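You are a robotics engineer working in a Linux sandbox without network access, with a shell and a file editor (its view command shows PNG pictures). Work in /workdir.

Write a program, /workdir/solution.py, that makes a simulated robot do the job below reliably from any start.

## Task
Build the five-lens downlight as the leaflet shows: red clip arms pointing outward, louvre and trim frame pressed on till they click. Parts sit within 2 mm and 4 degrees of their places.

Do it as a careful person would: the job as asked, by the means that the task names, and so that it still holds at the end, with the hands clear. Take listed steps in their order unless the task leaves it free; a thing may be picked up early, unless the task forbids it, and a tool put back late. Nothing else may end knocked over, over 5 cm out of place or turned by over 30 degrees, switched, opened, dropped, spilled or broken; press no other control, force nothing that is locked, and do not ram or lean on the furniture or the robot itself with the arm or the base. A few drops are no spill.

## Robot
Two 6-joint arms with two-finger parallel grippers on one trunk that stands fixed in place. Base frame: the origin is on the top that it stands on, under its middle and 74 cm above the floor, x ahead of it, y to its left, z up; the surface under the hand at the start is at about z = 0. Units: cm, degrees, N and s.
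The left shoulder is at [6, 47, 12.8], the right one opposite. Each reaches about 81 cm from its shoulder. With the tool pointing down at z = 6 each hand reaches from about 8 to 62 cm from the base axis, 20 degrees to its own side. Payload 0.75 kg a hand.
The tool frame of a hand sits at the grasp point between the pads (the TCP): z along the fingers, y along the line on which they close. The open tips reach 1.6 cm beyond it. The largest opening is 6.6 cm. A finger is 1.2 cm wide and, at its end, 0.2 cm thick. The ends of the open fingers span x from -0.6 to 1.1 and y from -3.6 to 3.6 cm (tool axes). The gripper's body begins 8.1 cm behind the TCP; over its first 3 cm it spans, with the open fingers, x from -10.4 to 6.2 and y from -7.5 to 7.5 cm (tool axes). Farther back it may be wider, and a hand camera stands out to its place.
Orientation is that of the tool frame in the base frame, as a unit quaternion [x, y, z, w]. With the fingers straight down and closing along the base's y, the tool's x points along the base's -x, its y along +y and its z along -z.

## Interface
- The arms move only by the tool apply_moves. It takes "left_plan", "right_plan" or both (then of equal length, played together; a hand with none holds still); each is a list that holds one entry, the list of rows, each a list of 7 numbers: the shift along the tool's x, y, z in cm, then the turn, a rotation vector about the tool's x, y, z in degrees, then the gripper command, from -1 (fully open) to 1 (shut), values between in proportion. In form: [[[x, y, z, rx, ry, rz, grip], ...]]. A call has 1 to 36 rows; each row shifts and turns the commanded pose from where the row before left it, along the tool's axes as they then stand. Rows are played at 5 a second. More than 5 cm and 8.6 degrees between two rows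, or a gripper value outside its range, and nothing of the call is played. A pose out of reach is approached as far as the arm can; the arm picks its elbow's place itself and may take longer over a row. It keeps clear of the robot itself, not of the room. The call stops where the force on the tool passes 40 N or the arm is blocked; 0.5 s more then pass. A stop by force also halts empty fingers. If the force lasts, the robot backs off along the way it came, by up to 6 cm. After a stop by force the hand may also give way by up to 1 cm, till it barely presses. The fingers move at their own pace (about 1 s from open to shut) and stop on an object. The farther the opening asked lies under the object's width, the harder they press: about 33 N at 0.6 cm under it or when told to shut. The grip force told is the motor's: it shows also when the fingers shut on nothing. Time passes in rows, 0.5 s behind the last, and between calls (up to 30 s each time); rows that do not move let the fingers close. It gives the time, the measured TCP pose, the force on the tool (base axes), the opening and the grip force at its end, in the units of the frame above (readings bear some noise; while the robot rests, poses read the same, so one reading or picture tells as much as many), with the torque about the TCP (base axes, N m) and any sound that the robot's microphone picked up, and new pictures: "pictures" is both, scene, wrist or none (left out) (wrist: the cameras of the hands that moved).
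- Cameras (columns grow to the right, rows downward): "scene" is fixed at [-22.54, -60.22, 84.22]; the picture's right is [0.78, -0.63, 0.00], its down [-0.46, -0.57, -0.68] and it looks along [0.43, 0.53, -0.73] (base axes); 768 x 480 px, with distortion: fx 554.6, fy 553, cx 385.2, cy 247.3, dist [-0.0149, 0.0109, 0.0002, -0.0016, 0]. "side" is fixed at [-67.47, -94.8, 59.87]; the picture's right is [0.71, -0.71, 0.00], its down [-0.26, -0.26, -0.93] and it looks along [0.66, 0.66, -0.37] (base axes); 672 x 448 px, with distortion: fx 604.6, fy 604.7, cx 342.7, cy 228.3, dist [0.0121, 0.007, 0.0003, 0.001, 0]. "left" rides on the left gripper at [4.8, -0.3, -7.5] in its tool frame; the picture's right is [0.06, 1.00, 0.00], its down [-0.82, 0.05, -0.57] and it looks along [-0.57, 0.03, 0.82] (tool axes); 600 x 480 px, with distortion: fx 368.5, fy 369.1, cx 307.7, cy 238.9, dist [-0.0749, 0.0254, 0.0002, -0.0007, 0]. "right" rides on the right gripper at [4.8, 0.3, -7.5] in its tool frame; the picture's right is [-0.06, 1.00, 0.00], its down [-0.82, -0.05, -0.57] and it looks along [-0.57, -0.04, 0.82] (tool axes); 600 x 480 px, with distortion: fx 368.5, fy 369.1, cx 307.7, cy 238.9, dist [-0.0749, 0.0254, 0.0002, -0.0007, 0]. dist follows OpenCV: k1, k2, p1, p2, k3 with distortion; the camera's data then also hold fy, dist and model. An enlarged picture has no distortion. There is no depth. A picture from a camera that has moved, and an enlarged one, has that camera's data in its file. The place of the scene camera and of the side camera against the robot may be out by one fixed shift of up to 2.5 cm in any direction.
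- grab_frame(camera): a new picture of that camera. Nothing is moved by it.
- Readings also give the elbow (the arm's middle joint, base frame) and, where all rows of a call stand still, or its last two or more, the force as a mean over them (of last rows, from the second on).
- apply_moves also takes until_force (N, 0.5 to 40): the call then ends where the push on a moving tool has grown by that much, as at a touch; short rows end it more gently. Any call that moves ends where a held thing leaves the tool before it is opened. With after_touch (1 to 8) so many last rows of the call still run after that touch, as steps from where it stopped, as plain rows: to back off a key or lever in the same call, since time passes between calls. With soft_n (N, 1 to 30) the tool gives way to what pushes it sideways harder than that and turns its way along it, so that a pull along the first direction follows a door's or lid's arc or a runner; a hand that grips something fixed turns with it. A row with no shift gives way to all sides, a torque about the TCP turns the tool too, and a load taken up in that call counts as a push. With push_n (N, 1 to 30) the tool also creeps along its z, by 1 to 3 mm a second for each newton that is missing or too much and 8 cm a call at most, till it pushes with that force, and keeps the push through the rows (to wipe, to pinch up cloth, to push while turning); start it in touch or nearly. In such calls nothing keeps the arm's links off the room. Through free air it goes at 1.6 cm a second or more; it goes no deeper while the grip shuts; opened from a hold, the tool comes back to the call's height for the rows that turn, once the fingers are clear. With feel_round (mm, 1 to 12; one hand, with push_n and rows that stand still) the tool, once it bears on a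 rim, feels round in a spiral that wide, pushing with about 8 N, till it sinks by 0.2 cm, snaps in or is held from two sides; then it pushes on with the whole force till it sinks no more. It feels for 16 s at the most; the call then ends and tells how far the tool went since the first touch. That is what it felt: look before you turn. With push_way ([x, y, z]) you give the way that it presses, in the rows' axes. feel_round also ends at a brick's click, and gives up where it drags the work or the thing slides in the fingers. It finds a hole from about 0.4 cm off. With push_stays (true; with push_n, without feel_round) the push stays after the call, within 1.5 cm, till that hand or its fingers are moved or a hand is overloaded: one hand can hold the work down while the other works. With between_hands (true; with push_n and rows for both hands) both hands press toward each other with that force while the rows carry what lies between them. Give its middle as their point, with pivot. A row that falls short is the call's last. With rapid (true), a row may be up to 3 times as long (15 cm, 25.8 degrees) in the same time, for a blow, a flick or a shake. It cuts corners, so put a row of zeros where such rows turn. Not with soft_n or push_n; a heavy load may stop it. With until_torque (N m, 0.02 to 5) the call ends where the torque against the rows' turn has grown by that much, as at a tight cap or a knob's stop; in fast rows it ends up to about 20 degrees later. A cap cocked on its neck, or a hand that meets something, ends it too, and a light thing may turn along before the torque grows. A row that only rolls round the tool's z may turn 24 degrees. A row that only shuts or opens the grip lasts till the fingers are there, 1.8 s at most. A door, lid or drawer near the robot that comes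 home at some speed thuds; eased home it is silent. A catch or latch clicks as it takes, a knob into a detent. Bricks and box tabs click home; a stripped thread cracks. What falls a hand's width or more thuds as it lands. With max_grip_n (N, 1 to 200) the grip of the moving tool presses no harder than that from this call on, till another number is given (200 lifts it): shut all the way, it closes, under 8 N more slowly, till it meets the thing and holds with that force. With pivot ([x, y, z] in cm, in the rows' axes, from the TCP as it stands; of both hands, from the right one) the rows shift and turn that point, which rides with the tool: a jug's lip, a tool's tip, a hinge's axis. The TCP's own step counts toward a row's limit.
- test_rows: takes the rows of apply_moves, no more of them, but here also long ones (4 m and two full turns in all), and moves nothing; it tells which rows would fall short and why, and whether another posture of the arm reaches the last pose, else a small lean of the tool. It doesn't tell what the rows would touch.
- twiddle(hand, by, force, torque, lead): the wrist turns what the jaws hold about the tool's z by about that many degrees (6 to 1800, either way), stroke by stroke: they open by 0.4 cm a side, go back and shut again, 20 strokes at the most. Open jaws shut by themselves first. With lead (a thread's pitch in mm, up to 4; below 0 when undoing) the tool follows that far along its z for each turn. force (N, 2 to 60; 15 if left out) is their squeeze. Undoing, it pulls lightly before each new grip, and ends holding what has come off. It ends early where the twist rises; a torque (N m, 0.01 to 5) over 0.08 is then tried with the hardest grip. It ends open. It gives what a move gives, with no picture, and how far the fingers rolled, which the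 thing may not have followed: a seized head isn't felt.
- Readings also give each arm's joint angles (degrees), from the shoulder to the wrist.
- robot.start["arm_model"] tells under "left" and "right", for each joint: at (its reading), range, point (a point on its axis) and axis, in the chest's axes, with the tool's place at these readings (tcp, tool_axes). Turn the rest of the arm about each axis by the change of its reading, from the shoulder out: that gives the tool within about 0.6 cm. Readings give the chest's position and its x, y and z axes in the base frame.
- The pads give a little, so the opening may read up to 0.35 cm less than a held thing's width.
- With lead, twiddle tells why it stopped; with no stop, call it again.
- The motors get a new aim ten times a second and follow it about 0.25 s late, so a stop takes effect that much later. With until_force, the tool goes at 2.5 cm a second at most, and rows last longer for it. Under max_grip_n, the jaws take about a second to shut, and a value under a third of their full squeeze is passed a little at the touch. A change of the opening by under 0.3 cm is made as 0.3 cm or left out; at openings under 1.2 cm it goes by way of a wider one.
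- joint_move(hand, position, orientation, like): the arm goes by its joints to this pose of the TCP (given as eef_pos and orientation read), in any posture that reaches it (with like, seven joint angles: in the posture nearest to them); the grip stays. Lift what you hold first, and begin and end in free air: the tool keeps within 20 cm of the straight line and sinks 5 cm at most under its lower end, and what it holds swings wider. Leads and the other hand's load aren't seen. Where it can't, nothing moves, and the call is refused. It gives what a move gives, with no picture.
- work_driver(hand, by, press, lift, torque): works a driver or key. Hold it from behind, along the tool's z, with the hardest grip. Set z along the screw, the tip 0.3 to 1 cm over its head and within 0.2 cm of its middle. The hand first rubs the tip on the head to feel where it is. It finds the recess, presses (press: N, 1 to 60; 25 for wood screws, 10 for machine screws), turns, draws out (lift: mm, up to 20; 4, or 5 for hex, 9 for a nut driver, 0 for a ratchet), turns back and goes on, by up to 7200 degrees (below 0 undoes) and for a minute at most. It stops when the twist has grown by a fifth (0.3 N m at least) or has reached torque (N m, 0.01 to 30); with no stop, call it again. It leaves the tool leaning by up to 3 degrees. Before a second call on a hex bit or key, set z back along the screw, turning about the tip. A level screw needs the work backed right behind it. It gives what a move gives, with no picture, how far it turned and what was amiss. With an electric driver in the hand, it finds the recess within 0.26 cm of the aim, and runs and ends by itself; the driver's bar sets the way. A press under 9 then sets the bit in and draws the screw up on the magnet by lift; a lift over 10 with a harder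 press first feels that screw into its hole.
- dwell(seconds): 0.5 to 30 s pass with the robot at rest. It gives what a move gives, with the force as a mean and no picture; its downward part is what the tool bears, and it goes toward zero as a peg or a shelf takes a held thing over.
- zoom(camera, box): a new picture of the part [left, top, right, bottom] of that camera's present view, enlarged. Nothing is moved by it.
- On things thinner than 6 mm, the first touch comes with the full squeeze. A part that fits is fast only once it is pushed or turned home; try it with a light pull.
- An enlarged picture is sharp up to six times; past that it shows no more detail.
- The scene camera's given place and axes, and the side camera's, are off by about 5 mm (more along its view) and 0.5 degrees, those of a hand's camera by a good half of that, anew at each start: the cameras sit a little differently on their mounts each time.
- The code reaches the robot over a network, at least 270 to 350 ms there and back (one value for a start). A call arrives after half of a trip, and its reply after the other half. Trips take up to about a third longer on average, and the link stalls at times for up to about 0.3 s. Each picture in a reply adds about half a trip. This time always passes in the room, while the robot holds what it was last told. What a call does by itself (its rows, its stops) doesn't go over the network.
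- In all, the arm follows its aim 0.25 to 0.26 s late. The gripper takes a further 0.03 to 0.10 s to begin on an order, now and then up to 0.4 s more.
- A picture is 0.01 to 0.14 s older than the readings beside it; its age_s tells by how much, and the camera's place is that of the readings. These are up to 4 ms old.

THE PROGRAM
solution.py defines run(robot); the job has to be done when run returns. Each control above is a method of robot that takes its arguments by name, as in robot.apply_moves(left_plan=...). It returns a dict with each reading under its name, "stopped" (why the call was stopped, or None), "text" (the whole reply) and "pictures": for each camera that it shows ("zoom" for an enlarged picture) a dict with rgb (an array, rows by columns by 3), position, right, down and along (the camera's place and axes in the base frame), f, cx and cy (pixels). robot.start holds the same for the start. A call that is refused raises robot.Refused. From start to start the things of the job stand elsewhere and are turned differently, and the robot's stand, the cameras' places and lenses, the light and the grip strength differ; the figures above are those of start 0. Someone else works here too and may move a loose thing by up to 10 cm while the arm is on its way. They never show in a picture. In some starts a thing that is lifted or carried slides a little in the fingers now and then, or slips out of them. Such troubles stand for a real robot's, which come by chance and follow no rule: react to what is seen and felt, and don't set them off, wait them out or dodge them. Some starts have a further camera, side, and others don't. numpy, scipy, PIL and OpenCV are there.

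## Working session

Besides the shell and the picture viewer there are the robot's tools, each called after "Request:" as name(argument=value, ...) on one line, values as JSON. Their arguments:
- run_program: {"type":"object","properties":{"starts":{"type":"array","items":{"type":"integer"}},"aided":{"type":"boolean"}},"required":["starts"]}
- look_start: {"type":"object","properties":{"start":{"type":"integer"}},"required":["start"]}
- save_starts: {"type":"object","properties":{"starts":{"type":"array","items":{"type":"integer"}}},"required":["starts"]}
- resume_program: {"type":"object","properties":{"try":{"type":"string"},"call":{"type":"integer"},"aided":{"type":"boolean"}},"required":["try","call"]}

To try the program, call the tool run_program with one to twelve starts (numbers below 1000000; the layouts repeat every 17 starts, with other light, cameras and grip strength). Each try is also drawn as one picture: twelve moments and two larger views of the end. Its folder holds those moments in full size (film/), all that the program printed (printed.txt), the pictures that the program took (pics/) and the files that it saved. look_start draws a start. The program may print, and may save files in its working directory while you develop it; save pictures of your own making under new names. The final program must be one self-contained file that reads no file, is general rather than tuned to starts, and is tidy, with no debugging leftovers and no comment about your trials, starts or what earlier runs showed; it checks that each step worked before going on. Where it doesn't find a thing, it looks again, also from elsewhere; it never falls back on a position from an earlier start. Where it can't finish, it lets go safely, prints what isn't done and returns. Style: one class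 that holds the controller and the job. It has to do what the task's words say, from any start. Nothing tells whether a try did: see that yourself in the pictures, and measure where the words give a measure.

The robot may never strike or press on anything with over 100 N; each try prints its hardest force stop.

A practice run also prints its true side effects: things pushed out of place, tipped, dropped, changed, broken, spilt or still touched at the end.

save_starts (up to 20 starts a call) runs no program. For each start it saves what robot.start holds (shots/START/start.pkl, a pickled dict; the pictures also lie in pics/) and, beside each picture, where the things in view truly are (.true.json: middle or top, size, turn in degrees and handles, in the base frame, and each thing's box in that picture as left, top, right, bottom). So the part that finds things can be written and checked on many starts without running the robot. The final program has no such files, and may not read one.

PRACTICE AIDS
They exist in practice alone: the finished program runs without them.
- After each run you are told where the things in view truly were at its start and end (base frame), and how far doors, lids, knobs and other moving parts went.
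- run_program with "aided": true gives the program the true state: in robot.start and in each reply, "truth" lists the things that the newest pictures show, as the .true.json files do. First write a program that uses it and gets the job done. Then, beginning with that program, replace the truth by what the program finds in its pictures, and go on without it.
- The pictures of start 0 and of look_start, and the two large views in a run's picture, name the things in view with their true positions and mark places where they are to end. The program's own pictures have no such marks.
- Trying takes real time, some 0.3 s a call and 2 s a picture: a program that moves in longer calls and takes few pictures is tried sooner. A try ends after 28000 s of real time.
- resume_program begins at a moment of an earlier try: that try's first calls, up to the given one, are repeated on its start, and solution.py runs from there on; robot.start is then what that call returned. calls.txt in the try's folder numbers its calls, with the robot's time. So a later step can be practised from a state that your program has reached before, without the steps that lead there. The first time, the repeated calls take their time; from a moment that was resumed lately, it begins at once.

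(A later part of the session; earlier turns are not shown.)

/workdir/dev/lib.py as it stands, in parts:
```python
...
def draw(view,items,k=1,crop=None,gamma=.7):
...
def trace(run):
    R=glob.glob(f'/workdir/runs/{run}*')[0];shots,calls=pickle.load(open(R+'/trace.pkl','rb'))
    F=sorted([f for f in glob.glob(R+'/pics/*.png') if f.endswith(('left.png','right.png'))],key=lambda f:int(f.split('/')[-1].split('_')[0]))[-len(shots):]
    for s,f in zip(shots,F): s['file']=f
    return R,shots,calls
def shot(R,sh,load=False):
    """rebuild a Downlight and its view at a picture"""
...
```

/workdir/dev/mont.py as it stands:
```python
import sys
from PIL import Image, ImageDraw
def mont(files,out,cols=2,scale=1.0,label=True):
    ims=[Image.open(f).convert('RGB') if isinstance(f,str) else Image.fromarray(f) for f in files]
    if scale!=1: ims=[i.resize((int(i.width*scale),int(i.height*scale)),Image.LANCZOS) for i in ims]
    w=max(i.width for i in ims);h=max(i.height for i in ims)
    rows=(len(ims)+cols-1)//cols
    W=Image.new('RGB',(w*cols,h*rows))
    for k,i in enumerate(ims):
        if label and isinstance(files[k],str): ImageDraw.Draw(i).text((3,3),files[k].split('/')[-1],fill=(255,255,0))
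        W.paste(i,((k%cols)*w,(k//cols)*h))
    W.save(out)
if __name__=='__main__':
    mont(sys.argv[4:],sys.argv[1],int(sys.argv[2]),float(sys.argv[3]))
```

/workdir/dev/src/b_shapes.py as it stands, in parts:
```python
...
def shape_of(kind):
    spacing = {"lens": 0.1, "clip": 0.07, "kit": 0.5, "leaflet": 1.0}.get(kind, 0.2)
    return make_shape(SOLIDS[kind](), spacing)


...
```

Request:
run_program(starts=[18,22,25,30], aided=true)

```text
start 18: the program ran to its end; ended at 1125 s after 698 calls; force stops 2, the hardest at 43 N; side effects: none; picture: runs/024_start18/film.png
truly, at the start (base frame, cm): narrow downlight body middle [38.1, -5.3, 1.4], turned 128.0 degrees; wide led board middle [32.4, 21.2, 1.7], turned -88.0 degrees; lens carrier middle [18.8, -1.6, 0.7], turned -71.0 degrees; cone lens middle [21.3, 19.3, 0.8], turned -7.0 degrees; cone lens middle [27.2, 38.5, 0.8], turned -123.0 degrees; cone lens middle [45.6, 34.4, 0.8], turned 12.0 degrees; cone lens middle [24.8, 25.8, 1.4], turned -139.0 degrees; cone lens middle [28.2, 0.1, 0.8], turned 175.0 degrees; spring clip middle [16.8, 19.9, 0.3], turned 99.0 degrees; spring clip middle [41.8, 12.8, 1.1], turned -175.0 degrees; glare louvre middle [34.1, -24.4, 1.3], turned 179.0 degrees; trim frame middle [35.0, -43.1, 0.6], turned 70.0 degrees; kitting board middle [32.4, 21.2, 1.0], turned -88.0 degrees; leaflet middle [60.5, -5.2, 13.3], turned -90.0 degrees
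truly, at the end (base frame, cm): narrow downlight body middle [36.6, -6.7, 1.4], turned -107.0 degrees; wide led board middle [36.5, -6.8, 2.0], turned -108.0 degrees; lens carrier middle [36.6, -6.7, 2.7], turned -107.0 degrees; cone lens middle [35.8, -9.3, 3.1], turned 154.0 degrees; cone lens middle [37.4, -4.1, 3.1], turned -9.0 degrees; cone lens middle [38.1, -1.6, 3.1], turned 137.0 degrees; cone lens middle [36.5, -6.7, 3.1], turned 84.0 degrees; cone lens middle [34.9, -12.1, 3.7], turned 85.0 degrees; spring clip middle [16.8, 19.9, 0.3], turned 99.0 degrees; spring clip middle [39.4, 2.3, 2.0], turned 73.0 degrees; glare louvre middle [34.1, -24.4, 1.3], turned 179.0 degrees; trim frame middle [35.0, -43.1, 0.6], turned 70.0 degrees; kitting board middle [32.4, 21.2, 1.0], turned -88.0 degrees
Setback: the clip is out of reach.
Setback: the clip is out of reach.
Setback: the clip is out of reach.
Setback: the clip is out of reach.
Setback: the clip is out of reach.
Setback: the clip is out of reach.
Not fitted: clip, louvre, trim

start 22: the program ran to its end; ended at 536 s after 322 calls; force stops 0; side effects: none; picture: runs/024_start22/film.png
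truly, at the start (base frame, cm): narrow downlight body middle [36.3, 4.6, 1.4], turned 92.0 degrees; wide led board middle [26.5, 29.2, 1.7], turned -90.0 degrees; lens carrier middle [20.8, 6.6, 0.7], turned -39.0 degrees; cone lens middle [17.3, 38.6, 0.9], turned -76.0 degrees; cone lens middle [39.3, 40.7, 0.8], turned -8.0 degrees; cone lens middle [19.8, 44.6, 0.8], turned 114.0 degrees; cone lens middle [1.7, 17.4, 0.8], turned -9.0 degrees; cone lens middle [8.1, 10.8, 0.8], turned 147.0 degrees; spring clip middle [42.3, 30.0, 0.3], turned 99.0 degrees; spring clip middle [9.6, 18.1, 0.3], turned -49.0 degrees; glare louvre middle [15.5, -21.0, 1.3], turned -23.0 degrees; trim frame middle [36.7, -31.6, 0.6], turned -75.0 degrees; kitting board middle [26.5, 29.2, 1.0], turned -90.0 degrees
truly, at the end (base frame, cm): narrow downlight body middle [30.8, 0.2, 1.4], turned 46.0 degrees; wide led board middle [30.8, 0.2, 2.0], turned -134.0 degrees; lens carrier middle [30.8, 0.2, 2.7], turned 46.0 degrees; cone lens middle [17.3, 38.6, 0.9], turned -76.0 degrees; cone lens middle [28.6, -1.7, 3.7], turned 40.0 degrees; cone lens middle [19.8, 44.6, 0.8], turned 114.0 degrees; cone lens middle [1.7, 17.4, 0.8], turned -9.0 degrees; cone lens middle [8.1, 10.8, 0.8], turned 147.0 degrees; spring clip middle [42.3, 30.0, 0.3], turned 99.0 degrees; spring clip middle [9.6, 18.1, 0.3], turned -49.0 degrees; glare louvre middle [15.5, -21.0, 1.3], turned -23.0 degrees; trim frame middle [36.7, -31.6, 0.6], turned -75.0 degrees; kitting board middle [26.5, 29.2, 1.0], turned -90.0 degrees
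Setback: the board did not go in.
Setback: the arm was stopped.
Setback: the arm was stopped.
Setback: the arm was stopped.
Setback: the arm was stopped.
Setback: the arm was stopped.
Setback: the arm was stopped.
Not fitted: lens, lens, lens, lens, clip, clip, louvre, trim

start 25: the program ran to its end; ended at 1583 s after 919 calls; force stops 2, the hardest at 40 N; side effects: none; picture: runs/024_start25/film.png
truly, at the start (base frame, cm): narrow downlight body middle [22.7, 7.8, 1.4], turned -170.0 degrees; wide led board middle [31.5, 24.2, 1.7], turned -90.0 degrees; lens carrier middle [30.4, -15.5, 0.7], turned 175.0 degrees; cone lens middle [19.0, 14.0, 0.8], turned -5.0 degrees; cone lens middle [16.4, 29.6, 0.8], turned -156.0 degrees; cone lens middle [25.4, 36.0, 0.9], turned 75.0 degrees; cone lens middle [27.1, 30.1, 1.4], turned -52.0 degrees; cone lens middle [24.5, 14.4, 1.4], turned -92.0 degrees; spring clip middle [49.0, 36.6, 0.3], turned 153.0 degrees; spring clip middle [45.3, 13.2, 0.3], turned -70.0 degrees; glare louvre middle [19.7, -5.6, 1.3], turned 153.0 degrees; trim frame middle [41.2, -31.1, 0.6], turned -82.0 degrees; kitting board middle [31.5, 24.2, 1.0], turned -90.0 degrees; leaflet middle [59.8, -1.1, 13.3], turned -90.0 degrees
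truly, at the end (base frame, cm): narrow downlight body middle [26.9, -0.2, 1.4], turned 151.0 degrees; wide led board middle [26.9, -0.2, 2.0], turned -29.0 degrees; lens carrier middle [26.9, -0.2, 2.7], turned -29.0 degrees; cone lens middle [26.9, -0.2, 3.1], turned -110.0 degrees; cone lens middle [31.7, -2.9, 3.1], turned 15.0 degrees; cone lens middle [29.3, -1.5, 3.1], turned -55.0 degrees; cone lens middle [22.2, 2.4, 3.1], turned -128.0 degrees; cone lens middle [24.6, 1.1, 3.1], turned 34.0 degrees; spring clip middle [18.7, 4.4, 2.0], turned 151.0 degrees; spring clip middle [35.2, -4.7, 2.0], turned -29.0 degrees; glare louvre middle [26.9, -0.2, 4.1], turned -29.0 degrees; trim frame middle [26.9, -0.2, 5.1], turned 151.0 degrees; kitting board middle [31.5, 24.2, 1.0], turned -90.0 degrees
Setback: the lens is not seen in the fingers.
Setback: the clip did not go in.
Setback: the trim did not click.
Setback: the trim did not click.
Setback: the trim did not click.
Setback: the trim did not click.
Setback: the trim did not click.
Setback: the trim did not click.
Not fitted:

start 30: the program ran to its end; ended at 641 s after 382 calls; force stops 0; side effects: none; picture: runs/024_start30/film.png
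truly, at the start (base frame, cm): narrow downlight body middle [27.2, -10.0, 1.4], turned 91.0 degrees; wide led board middle [29.2, 21.3, 1.7], turned -82.0 degrees; lens carrier middle [36.5, -27.8, 0.7], turned 8.0 degrees; cone lens middle [46.8, 23.5, 0.8], turned 58.0 degrees; cone lens middle [37.5, 5.2, 0.8], turned -29.0 degrees; cone lens middle [23.2, 16.0, 1.4], turned 170.0 degrees; cone lens middle [31.2, 33.5, 0.9], turned -165.0 degrees; cone lens middle [9.1, 2.5, 0.8], turned 5.0 degrees; spring clip middle [29.7, 41.1, 0.3], turned -50.0 degrees; spring clip middle [45.7, 8.3, 0.3], turned 115.0 degrees; glare louvre middle [39.7, -9.0, 1.3], turned 135.0 degrees; trim frame middle [31.5, -37.5, 0.6], turned -168.0 degrees; leaflet middle [60.5, -1.5, 13.3], turned -87.0 degrees; kitting board middle [29.2, 21.3, 1.0], turned -82.0 degrees
truly, at the end (base frame, cm): narrow downlight body middle [25.8, -3.8, 1.4], turned 61.0 degrees; wide led board middle [25.9, -3.7, 2.0], turned 61.0 degrees; lens carrier middle [25.8, -3.8, 2.7], turned -119.0 degrees; cone lens middle [28.5, 0.9, 3.1], turned 70.0 degrees; cone lens middle [25.8, -3.8, 3.1], turned 49.0 degrees; cone lens middle [27.1, -1.3, 3.1], turned 160.0 degrees; cone lens middle [31.2, 33.5, 0.9], turned -165.0 degrees; cone lens middle [24.5, -6.2, 3.1], turned 54.0 degrees; spring clip middle [29.7, 41.1, 0.3], turned -50.0 degrees; spring clip middle [45.7, 8.3, 0.3], turned 115.0 degrees; glare louvre middle [39.7, -9.0, 1.3], turned 135.0 degrees; trim frame middle [31.5, -37.5, 0.6], turned -168.0 degrees; kitting board middle [29.2, 21.3, 1.0], turned -82.0 degrees
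Setback: the lens is not seen in the fingers.
Setback: the lens is out of reach.
Setback: the lens is out of reach.
Setback: the lens is out of reach.
Setback: the lens is out of reach.
Setback: the lens is out of reach.
Setback: the lens is out of reach.
Not fitted: lens, clip, clip, louvre, trim
```

```bash
cd /workdir; grep -v "track\|  hold" runs/024_start18/log.txt | cut -c1-150; echo; grep -v "  hold" runs/024_start22/log.txt | cut -c1-190 | tail -50
```

```text
40 86s site (array([37., -6.]), np.float64(75.0))
82 160s == add board
82 160s fetch board left 42.8 [31.28 21.71  1.36]
103 193s in hand [-0.02 -0.02 -0.4   0.47 -0.27  0.01] 2.49
116 214s fetch board right 2.1 [27.94  6.34  0.43]
139 246s REPLY stopped in row 2 (right hand): the force on the tool passed its limit at 40 N (the readings are from after the stop); the commanded pos
142 252s in hand [-0.05 -0.01  0.05 -0.9  10.21 -0.  ] 2.49
156 275s fetch board right -1.0 [ 28.04 -11.94   0.01]
171 295s REPLY stopped in row 2 (right hand): the force on the tool passed its limit at 43 N (the readings are from after the stop); the commanded pos
174 300s in hand [ 0.05 -0.01 -0.1   0.36  0.01  0.01] 2.49
184 319s two sides [-0.38 -0.04 -0.07  0.2   0.49 -0.11]
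193 330s entry [ 0.01 -0.03 -1.63 -0.3   0.44 -0.08]
203 342s lowered [-0.06  0.03  0.17  0.04 -0.47 -0.11]
209 353s inspect board 0.74 0.86 [-0.1  -0.09  0.01  0.97 -0.14  0.03]
209 353s == add carrier
209 353s fetch carrier right 1.3 [18.76 -1.66 -0.12]
226 378s in hand [-0.03 -0.01  0.26  0.85  0.32  0.03] 2.58
233 389s two sides [-0.21 -0.02  0.28  0.74 -1.92  0.61]
238 396s entry [-0.02  0.01 -1.39 -0.4   0.02 -0.1 ]
249 409s lowered [ 0.2   0.08  0.06  0.6  -0.45  0.24]
255 420s inspect carrier 0.75 0.82 [ 0.   -0.03 -0.02 -0.67 -0.26  0.05]
255 420s == add lens
255 420s fetch lens right -0.8 [28.57  0.8  -0.03]
277 451s in hand [ 0.04 -0.03  0.64 -0.45 -0.98 -0.06] 2.21
284 464s two sides [-0.35  0.04 -0.07 -0.22  0.28  0.58]
294 477s entry [-0.07 -0.08 -1.62  0.26  0.01 -0.18]
302 486s lowered [-0.04 -0.01  0.25  0.29  0.39 -0.05]
308 497s inspect lens 0.75 0.7 [-0.02 -0.04 -0.05  0.06 -0.12 -0.14]
308 497s == add lens
308 497s fetch lens left 3.3 [20.2  19.05  0.11]
334 541s in hand [  0.17  -0.04   1.5    0.01 -30.59   0.16] 2.21
348 568s fetch lens right 0.2 [27.91  0.15 -0.15]
380 615s in hand [ 0.07 -0.03  0.52 -0.28 -0.57 -0.08] 2.21
388 628s two sides [ 0.29 -0.08  0.05 -1.5   0.61  0.41]
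399 642s entry [-0.   -0.09 -1.59  0.25 -0.    0.03]
405 650s lowered [ 0.05 -0.06  0.47 -0.65 -0.83  0.16]
411 661s inspect lens 0.75 0.51 [-0.06 -0.02  0.06 -0.13  0.13  0.13]
411 661s == add lens
411 661s fetch lens left 3.1 [46.21 33.59 -0.19]
434 701s in hand [  0.04  -0.04   0.58   0.24 -10.23   0.14] 2.24
449 724s two sides [-0.21 -0.09  0.02 -1.24  1.1  -0.01]
461 739s entry [ 0.05  0.23 -1.79  0.72  0.68  0.42]
470 750s lowered [-0.3   0.01  0.32  0.61 10.18  0.28]
476 761s inspect lens 0.75 0.73 [ 0.04  0.08 -0.15 -0.55  0.25  0.01]
476 761s == add lens
476 761s fetch lens left 5.7 [25.43 25.47  0.52]
493 788s in hand [  0.2   -0.03   0.91  -0.17 -40.14   0.02] 2.21
507 815s fetch lens right 0.2 [28.06 -0.03 -0.24]
533 859s in hand [-0.12 -0.03  0.78 -0.54  0.08  0.1 ] 2.21
541 872s two sides [ 0.34  0.05 -0.07  0.49 -0.38  0.01]
549 882s entry [ 0.01 -0.06 -1.63  0.09  0.07  0.02]
558 893s lowered [-0.   -0.03  0.13  0.12 -0.24 -0.08]
564 904s inspect lens 0.71 0.62 [ 0.03 -0.02 -0.13 -0.09  0.12 -0.05]
564 904s == add lens
564 904s fetch lens left 5.4 [28.05 38.2  -0.02]
589 949s in hand [  0.17  -0.03   0.79  -0.19 -20.54  -0.02] 2.21
597 964s two sides [-0.14 -0.13 -0.1  -0.44 -0.16  0.76]
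610 980s entry [-0.07  0.17 -1.5  -0.38 -0.56  0.08]
617 989s lowered [-0.08 -0.05  0.35 -0.87  1.15 -0.37]
623 1000s inspect lens 0.72 0.81 [ 0.03  0.08 -0.12 -0.17  0.27 -0.09]
623 1000s == add clip
623 1000s fetch clip left 4.5 [43.91 12.14  1.59]
648 1044s in hand [-0.11 -0.02 -0.01 -0.72 25.1   0.04] 1.48
656 1060s two sides [ 0.11  0.01 -0.11 -0.03 -0.48  0.14]
677 1088s entry [ 0.06 -0.08 -1.69  0.09  0.47  0.21]
690 1105s lowered [0.13 0.06 0.49 0.43 7.48 0.19]
696 1117s inspect clip 0.67 0.71 [ 0.06  0.    0.02 -0.33  2.62  0.25]
696 1117s == add clip
696 1117s fetch clip left inf [40.22 12.34  1.33]
696 1117s SETBACK the clip is out of reach
696 1117s == add clip
696 1117s fetch clip left inf [40.22 12.34  1.33]
696 1117s SETBACK the clip is out of reach
696 1117s == add clip
696 1117s fetch clip left inf [40.22 12.34  1.33]
696 1117s SETBACK the clip is out of reach
696 1117s == add clip
696 1117s fetch clip left inf [40.22 12.34  1.33]
696 1117s SETBACK the clip is out of reach
696 1117s == add clip
696 1117s fetch clip left inf [40.22 12.34  1.33]
696 1117s SETBACK the clip is out of reach
696 1117s == add clip
696 1117s fetch clip left inf [40.22 12.34  1.33]
696 1117s SETBACK the clip is out of reach
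698 1125s cpu 133

164 284s inspect board 0.77 0.87 [ 0.08  0.06  0.01 -0.44  0.09 -0.03]
164 284s == add carrier
164 284s fetch carrier left -0.6 [21.08  6.22 -0.08]
171 296s   track carrier 0.96 [-0.1   0.05 -0.02 -0.27  0.12 -0.11]
176 302s   track carrier 0.92 [-0.05  0.03 -0.03  0.09  0.03  0.06]
187 317s in hand [-0.08  0.12  0.35  0.01 -0.46  0.26] 2.58
190 322s   track body 0.72 [ 0.13  0.34 -0.39 -0.6  -0.23 -0.35]
192 325s   track body 0.64 [-0.04 -0.14  0.22 -0.48  0.2   0.24]
194 329s   track body 0.67 [-0.14 -0.17  0.12  1.36  2.   -1.05]
194 329s two sides [-0.14 -0.17  0.12  1.36  2.   -1.05]
202 340s entry [-0.01  0.04 -1.49 -0.29 -0.34  0.13]
211 351s lowered [ 0.03 -0.19  0.09 -0.87  0.66 -0.4 ]
217 363s inspect carrier 0.78 0.86 [-0.01 -0.03 -0.01 -1.19  0.43  0.12]
217 363s == add lens
217 363s fetch lens left -0.9 [38.65 40.72 -0.11]
223 375s   track lens 0.95 [-0.08 -0.    0.06  0.31  0.48  2.24]
226 379s   track lens 0.81 [-0.08  0.   -0.02  0.3   1.49 -0.23]
237 394s in hand [  0.33   0.12   0.88  -0.37 -21.05   0.07] 2.23
240 401s   track body 0.72 [-0.25  0.23 -0.    0.06  0.44 -0.35]
242 404s   track body 0.73 [ 0.02 -0.03 -0.    0.5  -0.18  0.04]
244 408s   track body 0.77 [-0.08 -0.12  0.02 -1.61  0.23 -0.03]
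244 408s two sides [-0.08 -0.12  0.02 -1.61  0.23 -0.03]
268 441s entry [  0.03   0.11  -1.81  14.08 -14.1    0.27]
278 454s lowered [  0.72  -0.37   0.42   0.22 -14.21   0.66]
284 466s inspect lens 0.76 0.64 [-0.04 -0.04  0.18  1.12 -0.31 -0.1 ]
284 466s == add lens
284 466s fetch lens left -0.5 [19.34 44.55 -0.59]
288 472s REPLY None ["left hand out of reach, approached as far as the arm can: row 3 (row 3: the arm would meet the robot's body; short by 0.3 cm and 0.0 degrees)"]
288 476s SETBACK the arm was stopped
289 478s == add lens
289 478s fetch lens left -0.8 [19.93 44.75 -0.04]
294 483s REPLY None ["left hand out of reach, approached as far as the arm can: row 3 (row 3: the arm would meet the robot's body; short by 1.4 cm and 0.0 degrees)"]
294 487s SETBACK the arm was stopped
295 489s == add lens
295 489s fetch lens left -0.7 [19.96 44.73 -0.14]
300 494s REPLY None ["left hand out of reach, approached as far as the arm can: row 3 (row 3: the arm would meet the robot's body; short by 1.1 cm and 0.0 degrees)"]
300 498s SETBACK the arm was stopped
301 500s == add lens
301 500s fetch lens left -0.7 [19.92 44.73 -0.08]
306 504s REPLY None ["left hand out of reach, approached as far as the arm can: row 3 (row 3: the arm would meet the robot's body; short by 1.3 cm and 0.0 degrees)"]
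306 509s SETBACK the arm was stopped
307 511s == add lens
307 511s fetch lens left -0.8 [19.95 44.74 -0.14]
312 516s REPLY None ["left hand out of reach, approached as far as the arm can: row 2 (row 2: the arm would meet the robot's body; short by 0.3 cm and 0.0 degrees)"]
312 520s SETBACK the arm was stopped
313 521s == add lens
313 521s fetch lens left -0.7 [19.95 44.74 -0.09]
318 526s REPLY None ["left hand out of reach, approached as far as the arm can: row 3 (row 3: the arm would meet the robot's body; short by 1.3 cm and 0.0 degrees)"]
318 530s SETBACK the arm was stopped
322 536s cpu 78
```

```bash
cd /workdir && grep -v "track\|  hold\|two sides" runs/024_start25/log.txt | cut -c1-150 | awk 'NR<125'; echo; grep -v "track\|  hold\|two sides" runs/024_start30/log.txt | cut -c1-150 | head -50
```

```text
34 77s site (array([28.,  0.]), np.float64(150.0))
65 136s == add board
65 136s fetch board left 0.5 [32.25 24.54  1.49]
83 164s in hand [ 0.01  0.01 -0.46 -0.29  0.19 -0.44] 2.49
102 198s entry [-0.1   0.13 -1.6   0.34  0.28  0.08]
110 209s lowered [-0.11  0.06  0.49  0.45 -0.21 -0.06]
116 222s inspect board 0.81 0.85 [-0.03  0.04  0.08 -0.35  0.35 -0.22]
116 222s == add carrier
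116 222s fetch carrier right 0.4 [ 29.68 -14.92  -0.09]
141 266s in hand [-0.06 -0.02  0.41  0.44 -0.04 -0.17] 2.59
160 297s entry [-0.14  0.03 -1.55  0.47  0.25  0.3 ]
169 309s lowered [ 0.13 -0.08  0.05 -0.43  0.72  0.21]
175 321s inspect carrier 0.74 0.83 [ 0.01 -0.02 -0.02 -0.74 -0.45 -0.11]
175 321s == add lens
175 321s fetch lens left 0.2 [19.7  14.14 -0.07]
202 368s in hand [ 0.18  0.03  0.69  0.73 -1.11 -0.2 ] 2.23
213 388s entry [ 0.03 -0.01 -1.57  0.01  0.16 -0.08]
221 398s lowered [-0.1   0.19  0.36  0.41 -3.08 -0.03]
227 410s inspect lens 0.74 0.72 [ 0.02 -0.   -0.13  0.15 -0.21  0.17]
227 410s == add lens
227 410s fetch lens left -0.8 [25.29 14.3   0.45]
246 444s in hand [ 0.19  0.01  0.81  0.29 -4.14 -0.04] 2.23
260 467s entry [-0.05  0.01 -1.57 -0.67 -0.43 -0.15]
268 477s lowered [ 0.03  0.03  0.2  -0.62 -1.29 -0.01]
274 489s inspect lens 0.81 0.82 [ 0.02 -0.05 -0.2   0.23  0.25 -0.02]
274 489s == add lens
274 489s fetch lens left -0.7 [27.89 30.65  0.42]
295 525s in hand [-0.03  0.03  0.64  0.74 -0.37  0.01] 2.23
313 554s entry [-0.04  0.06 -1.4   0.43 -0.04  0.01]
321 564s lowered [-0.02 -0.11  0.25 -0.11  3.38 -0.15]
327 576s inspect lens 0.74 0.74 [ 0.03 -0.05 -0.07 -0.01  0.21 -0.12]
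327 576s == add lens
327 576s fetch lens left 3.5 [17.03 30.1  -0.09]
351 616s in hand [ -0.04   0.01   0.48  -0.33 -10.22  -0.41] 2.23
368 646s entry [-0.04 -0.06 -1.48 -0.02  0.13  0.14]
375 655s lowered [-0.07  0.06  0.65  0.17  0.87  0.42]
381 667s inspect lens 0.75 0.71 [ 0.01 -0.06 -0.07  0.2   0.56 -0.03]
381 667s == add lens
381 667s fetch lens left 9.7 [26.31 35.41  0.23]
402 707s SETBACK the lens is not seen in the fingers
403 710s == add lens
403 710s in hand [  0.28  -0.     0.73   0.16 -29.65   0.  ] 2.23
413 729s entry [ 0.02 -0.04 -1.55 -0.11 -0.03 -0.14]
421 740s lowered [ 0.03  0.03  0.5  -0.06  0.29 -0.02]
427 752s inspect lens 0.68 0.72 [ 0.03 -0.04 -0.11 -0.05  0.13  0.01]
427 752s == add clip
427 752s fetch clip left 1.8 [50.85 36.21  1.41]
443 779s in hand [ 0.1   0.   -0.38 -0.82  0.74 -0.2 ] 1.48
460 808s entry [ 0.02  0.04 -1.87 -0.12 -0.06  0.09]
470 822s lowered [-0.01 -0.02  0.36 -0.47  6.06  0.27]
476 834s inspect clip 0.64 0.71 [ 0.11 -0.04 -0.07 -0.65  3.42  0.3 ]
476 834s == add clip
476 834s fetch clip left 41.9 [45.85 14.23  1.36]
493 864s in hand [  0.4    0.01  -0.49   0.6  -26.3    0.16] 1.48
508 896s fetch clip right 2.5 [30.99  6.08  1.67]
536 950s in hand [ 0.11 -0.02 -0.29 -0.32 -3.13  0.29] 1.48
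567 995s entry [-0.03  0.03 -1.95 -0.45 -1.56  0.16]
572 1002s lowered [ 0.21 -0.08  1.5   0.06 -6.07  0.23]
573 1005s SETBACK the clip did not go in
574 1007s == add clip
574 1007s in hand [ 0.09 -0.01 -0.35  0.54 -3.16 -0.41] 1.48
585 1024s entry [-0.05 -0.03 -1.77  0.12 -0.29 -0.2 ]
593 1034s lowered [-0.02 -0.06  0.55 -1.06  6.1  -0.16]
599 1047s inspect clip 0.56 0.59 [ 0.07 -0.   -0.02 -0.33  2.41  0.01]
599 1047s == add louvre
599 1047s fetch louvre right -0.5 [20.35 -5.58  0.01]
612 1074s in hand [-0.03 -0.02  0.9  -0.21  0.03  0.11] 3.32
633 1113s entry [-0.04 -0.02 -1.43 -0.06 -0.   -0.05]
641 1124s lowered [-0.02 -0.08  0.18  0.11 -0.28 -0.12]
642 1128s press 4 [ 0.02 -0.01  0.   -0.   -0.   -0.11] [-0.1, 0.8, 5.7] False
643 1129s press 6 [ 0.02 -0.02 -0.01 -0.   -0.   -0.11] [-2.1, -5.9, 7.7] False
644 1131s press 8 [ 0.03 -0.01 -0.02 -0.   -0.   -0.22] [2.4, 5.0, 13.1] False
645 1132s press 10 [ 0.03  0.   -0.01  0.07 -0.14 -0.23] [-0.4, 0.5, 13.2] False
646 1133s press 12 [ 0.05  0.   -0.02  0.07 -0.14 -0.23] [-1.9, -2.9, 14.2] False
647 1134s press 14 [ 0.03 -0.02 -0.05 -0.12  0.02 -0.36] [-2.3, -4.4, 14.9] False
648 1134s REPLY None ['heard: snap']
648 1136s press 16 [ 0.    0.03 -0.12 -0.04 -0.11 -0.22] [-0.1, 0.6, 18.1] True
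655 1148s inspect louvre 0.81 0.88 [ 0.   -0.    0.01 -0.1   0.08 -0.09]
655 1148s == add trim
655 1148s fetch trim right 1.7 [ 42.36 -35.54  -0.48]
673 1192s in hand [-0.01 -0.03  0.22 -0.46 -0.2   0.12] 5.31
690 1228s entry [-0.01  0.01 -1.42 -0.37  0.16  0.01]
699 1240s lowered [-0.07  0.    0.14  0.01  0.45  0.06]
700 1242s press 4 [ 0.   -0.01 -0.01 -0.14 -0.08  0.  ] [-1.5, -3.8, 5.6] False
701 1243s press 6 [ 0.01 -0.   -0.02 -0.14 -0.08  0.  ] [2.2, 6.5, 11.4] False
702 1244s press 8 [ 0.01 -0.   -0.02 -0.14 -0.08  0.  ] [0.0, 2.4, 11.5] False
703 1246s press 10 [ 0.01 -0.   -0.02 -0.14 -0.08  0.  ] [-1.3, -1.5, 12.0] False
704 1247s press 12 [ 0.   -0.02 -0.02 -0.14 -0.08  0.14] [-2.6, 0.3, 14.5] False
705 1248s press 14 [ 0.02 -0.01 -0.03 -0.06 -0.22  0.1 ] [2.5, 8.8, 19.0] False
706 1250s press 16 [ 0.02 -0.01 -0.03 -0.06 -0.22  0.1 ] [3.0, 8.1, 20.4] False
707 1251s press 18 [ 0.02 -0.02 -0.03 -0.06 -0.22  0.1 ] [1.3, 5.0, 20.0] False
708 1252s press 20 [ 0.01 -0.03 -0.05 -0.17 -0.19  0.36] [-0.7, 3.2, 21.2] False
709 1253s press 22 [ 0.02 -0.02 -0.08 -0.06 -0.23  0.35] [0.9, 9.1, 24.0] False
710 1254s press 24 [ 0.03 -0.06 -0.15 -0.19 -0.31  0.6 ] [-0.1, 7.3, 24.1] False
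711 1254s REPLY None ['heard: snap']
717 1268s inspect trim 0.63 0.71 [ 0.01  0.    0.   -0.02  0.19 -0.12]
735 1306s press 4 [-0.01 -0.   -0.   -0.    0.   -0.  ] [1.1, 3.9, 10.0] False
736 1308s press 6 [-0.01 -0.   -0.   -0.    0.   -0.  ] [-0.2, 1.2, 11.2] False
737 1309s press 8 [-0.01 -0.01 -0.   -0.14 -0.08  0.11] [-1.1, -2.6, 11.1] False
738 1310s press 10 [-0.01 -0.01 -0.   -0.14 -0.08  0.11] [2.1, 5.5, 15.9] False
739 1311s press 12 [-0.   -0.   -0.   -0.06 -0.22  0.11] [2.6, 3.6, 16.9] False
740 1313s press 14 [-0.01 -0.   -0.   -0.06 -0.22  0.11] [0.2, 1.1, 17.9] False
741 1314s press 16 [-0.01 -0.01 -0.   -0.06 -0.22  0.22] [-1.3, 0.6, 19.7] False
742 1315s press 18 [-0.02 -0.   -0.01 -0.03 -0.11  0.22] [0.4, 3.0, 21.9] False
743 1316s press 20 [-0.02 -0.01 -0.01 -0.03 -0.11  0.22] [-1.2, 1.8, 23.2] False
744 1318s press 22 [-0.01 -0.02 -0.01 -0.14 -0.08  0.22] [-3.1, -5.3, 21.8] False
745 1319s press 24 [-0.02 -0.02 -0.01 -0.14 -0.08  0.22] [-2.3, -1.0, 24.8] False
746 1320s press 26 [-0.02 -0.02 -0.01 -0.14 -0.08  0.33] [1.4, 8.5, 31.5] False
747 1322s press 28 [-0.02 -0.01 -0.01 -0.03 -0.11  0.33] [0.2, 4.1, 30.6] False
748 1323s press 30 [-0.02 -0.01 -0.01  0.12 -0.03  0.33] [-2.6, 1.9, 32.3] False
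749 1324s press 32 [-0.02 -0.01 -0.02  0.01 -0.    0.33] [-1.6, 1.4, 34.0] False
750 1326s press 34 [-0.02 -0.02 -0.02 -0.14 -0.08  0.33] [-0.7, 3.9, 37.1] False
751 1327s press 36 [-0.02 -0.02 -0.02 -0.14 -0.08  0.33] [-1.9, 0.8, 38.1] False
753 1331s SETBACK the trim did not click
768 1356s press 4 [ 0.   -0.   -0.01 -0.   -0.   -0.  ] [1.2, 3.1, 10.8] False
769 1358s press 6 [ 0.   -0.   -0.01 -0.03 -0.11  0.11] [-1.1, 0.4, 8.9] False
770 1359s press 8 [ 0.   -0.01 -0.01 -0.14 -0.08  0.11] [-2.6, -3.3, 11.0] False
771 1360s press 10 [ 0.   -0.   -0.01 -0.03 -0.11  0.11] [2.4, 6.5, 17.6] False
772 1362s press 12 [ 0.   -0.   -0.01 -0.03 -0.11  0.11] [-0.1, 2.7, 16.8] False
773 1363s press 14 [ 0.   -0.   -0.01 -0.03 -0.11  0.11] [-0.3, 0.4, 17.9] False
774 1364s press 16 [ 0.   -0.01 -0.01 -0.17 -0.19  0.11] [-2.4, -3.0, 17.6] False
775 1365s press 18 [-0.01 -0.01 -0.01 -0.17 -0.19  0.11] [2.7, 7.6, 24.1] False
776 1367s press 20 [-0.01 -0.01 -0.01 -0.17 -0.19  0.22] [0.2, 3.4, 23.8] False
777 1368s press 22 [-0.01 -0.01 -0.01 -0.17 -0.19  0.22] [-1.8, 0.2, 23.3] False

34 74s site (array([25., -3.]), np.float64(59.99999999999999))
68 136s == add board
68 136s fetch board left 3.2 [28.98 22.48  1.44]
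90 175s in hand [-0.05  0.01 -0.54 -0.04 -0.28 -0.1 ] 2.49
109 204s entry [-0.03 -0.03 -1.73  0.2  -0.15 -0.11]
117 214s lowered [-0.1  -0.15  0.56 -0.23 -0.13  0.13]
123 226s inspect board 0.71 0.88 [-0.06 -0.05 -0.02  0.1   0.52  0.16]
123 226s == add carrier
123 226s fetch carrier right 0.1 [ 36.47 -27.34  -0.12]
146 266s in hand [ 0.16 -0.03  0.46  0.13 -0.17 -0.29] 2.58
158 287s entry [ 0.01 -0.03 -1.45  0.04 -0.17 -0.12]
164 294s lowered [ 0.09 -0.01 -0.09 -0.27  1.67  0.02]
170 305s inspect carrier 0.8 0.87 [ 0.   -0.03 -0.01 -0.93 -0.14 -0.13]
170 305s == add lens
170 305s fetch lens left 0.1 [46.96 23.78  0.09]
194 346s in hand [-0.05  0.01  0.68 -0.42 -0.49  0.19] 2.22
205 364s entry [ 0.02 -0.1  -1.54  0.04  0.13 -0.02]
212 372s lowered [-0.02 -0.04  0.64  0.07  1.12 -0.13]
218 384s inspect lens 0.75 0.56 [ 0.03  0.04 -0.09 -0.09 -0.15  0.04]
218 384s == add lens
218 384s fetch lens left -0.9 [22.8  17.33  0.46]
239 419s SETBACK the lens is not seen in the fingers
240 422s == add lens
240 422s in hand [ 0.03  0.    0.74 -0.27  0.3  -0.02] 2.2
259 450s entry [-0.04 -0.21 -1.35  0.06 -0.16 -0.21]
266 459s lowered [-0.06  0.08  0.66 -0.3   9.94 -0.08]
272 471s inspect lens 0.72 0.7 [-0.04 -0.1  -0.14  0.3   0.25  0.11]
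272 471s == add lens
272 471s fetch lens left 0.1 [37.57  5.64  0.37]
294 504s in hand [ 0.1  -0.01  0.55 -1.43 -2.45  0.42] 2.22
313 532s entry [ 0.01 -0.07 -1.27 -0.54 -0.05 -0.06]
320 541s lowered [-0.15 -0.16  0.37 -0.73  0.68  0.15]
326 552s inspect lens 0.72 0.67 [ 0.01  0.11 -0.15 -0.19  0.09 -0.01]
326 552s == add lens
326 552s fetch lens left 7.7 [ 9.22  2.22 -0.2 ]
348 585s in hand [  0.3    0.01   0.87   0.23 -29.72  -0.34] 2.22
363 608s entry [ 0.04  0.02 -1.39  0.09  0.19  0.18]
371 618s lowered [-0.08 -0.01  0.22  0.25  0.17  0.01]
377 629s inspect lens 0.69 0.48 [ 0.04  0.06 -0.04  0.11  0.44 -0.04]
380 635s inspect lens 0.71 0.66 [ 0.03  0.06 -0.22 -0.47  0.13  0.08]
380 635s == add lens
380 635s fetch lens left inf [31.02 33.1   0.46]
380 635s SETBACK the lens is out of reach
380 635s == add lens
380 635s fetch lens left inf [31.02 33.1   0.46]
380 635s SETBACK the lens is out of reach
380 635s == add lens
380 635s fetch lens left inf [31.02 33.1   0.46]
380 635s SETBACK the lens is out of reach
380 635s == add lens
```

```bash
cd /workdir && awk '$1>=376 && $1<=411' runs/024_start18/log.txt | cut -c1-150; awk '$1>=236 && $1<=284' runs/024_start22/log.txt | cut -c1-150; python3 - <<'E'
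exec(open('dev/lib.py').read())
R,S,C=trace('024_start18');ims=[]
for run,ns in (('024_start18',(405,411,476)),('024_start22',(268,278,284))):
    R,S,C=trace(run)
    for sh in S:
        if sh['n'] in ns:
            d,v,p=shot(R,sh,True);h=d.held[sh['hand']]
            ims.append(draw(v,[(shape_of('lens'),sh['pose']@h.in_hand)] if h else [],1))
mont(ims,'v/a.png',3,1)
E
```

```text
380 615s   hold 0.62 0.87 [ 0.02  0.03  0.09  0.56  0.25 -0.01]
380 615s in hand [ 0.07 -0.03  0.52 -0.28 -0.57 -0.08] 2.21
383 620s   hold 0.81 0.91 [-0.01 -0.02 -0.05 -0.21 -0.3  -0.14]
383 620s   track body 0.78 [-0.14  0.16 -0.02  1.63 -0.62 -0.43]
385 623s   hold 0.92 0.92 [-0.  0.  0. -0. -0. -0.]
385 623s   track body 0.79 [-0.02  0.06 -0.06  0.59 -0.17  0.04]
388 628s   hold 0.88 0.88 [-0.  0.  0. -0. -0. -0.]
388 628s   track body 0.75 [ 0.29 -0.08  0.05 -1.5   0.61  0.41]
388 628s two sides [ 0.29 -0.08  0.05 -1.5   0.61  0.41]
399 642s   hold 0.86 0.86 [-0. -0.  0.  0.  0. -0.]
399 642s entry [-0.   -0.09 -1.59  0.25 -0.    0.03]
405 650s   hold 0.7 0.7 [-0.  0.  0. -0.  0. -0.]
405 650s lowered [ 0.05 -0.06  0.47 -0.65 -0.83  0.16]
411 661s inspect lens 0.75 0.51 [-0.06 -0.02  0.06 -0.13  0.13  0.13]
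411 661s == add lens
411 661s fetch lens left 3.1 [46.21 33.59 -0.19]
237 394s   hold 0.25 0.72 [-0.46 -0.11 -0.08  0.08 19.9  -0.2 ]
237 394s in hand [  0.33   0.12   0.88  -0.37 -21.05   0.07] 2.23
240 401s   hold 0.83 0.83 [ 0.  0. -0. -0. -0. -0.]
240 401s   track body 0.72 [-0.25  0.23 -0.    0.06  0.44 -0.35]
242 404s   hold 0.78 0.78 [ 0. -0. -0. -0.  0.  0.]
242 404s   track body 0.73 [ 0.02 -0.03 -0.    0.5  -0.18  0.04]
244 408s   hold 0.8 0.8 [ 0.  0. -0. -0.  0.  0.]
244 408s   track body 0.77 [-0.08 -0.12  0.02 -1.61  0.23 -0.03]
244 408s two sides [-0.08 -0.12  0.02 -1.61  0.23 -0.03]
255 422s   hold 0.58 0.72 [-0.45 -0.02  0.23 -0.03 19.98 -0.17]
258 428s   hold 0.59 0.68 [ 0.29  0.02 -0.21 -0.06 -9.86 -0.03]
268 441s   hold 0.47 0.52 [  0.41   0.01   0.12   0.   -19.94   0.11]
268 441s entry [  0.03   0.11  -1.81  14.08 -14.1    0.27]
278 454s   hold 0.84 0.84 [ 0. -0. -0.  0.  0. -0.]
278 454s lowered [  0.72  -0.37   0.42   0.22 -14.21   0.66]
284 466s inspect lens 0.76 0.64 [-0.04 -0.04  0.18  1.12 -0.31 -0.1 ]
284 466s == add lens
284 466s fetch lens left -0.5 [19.34 44.55 -0.59]
```

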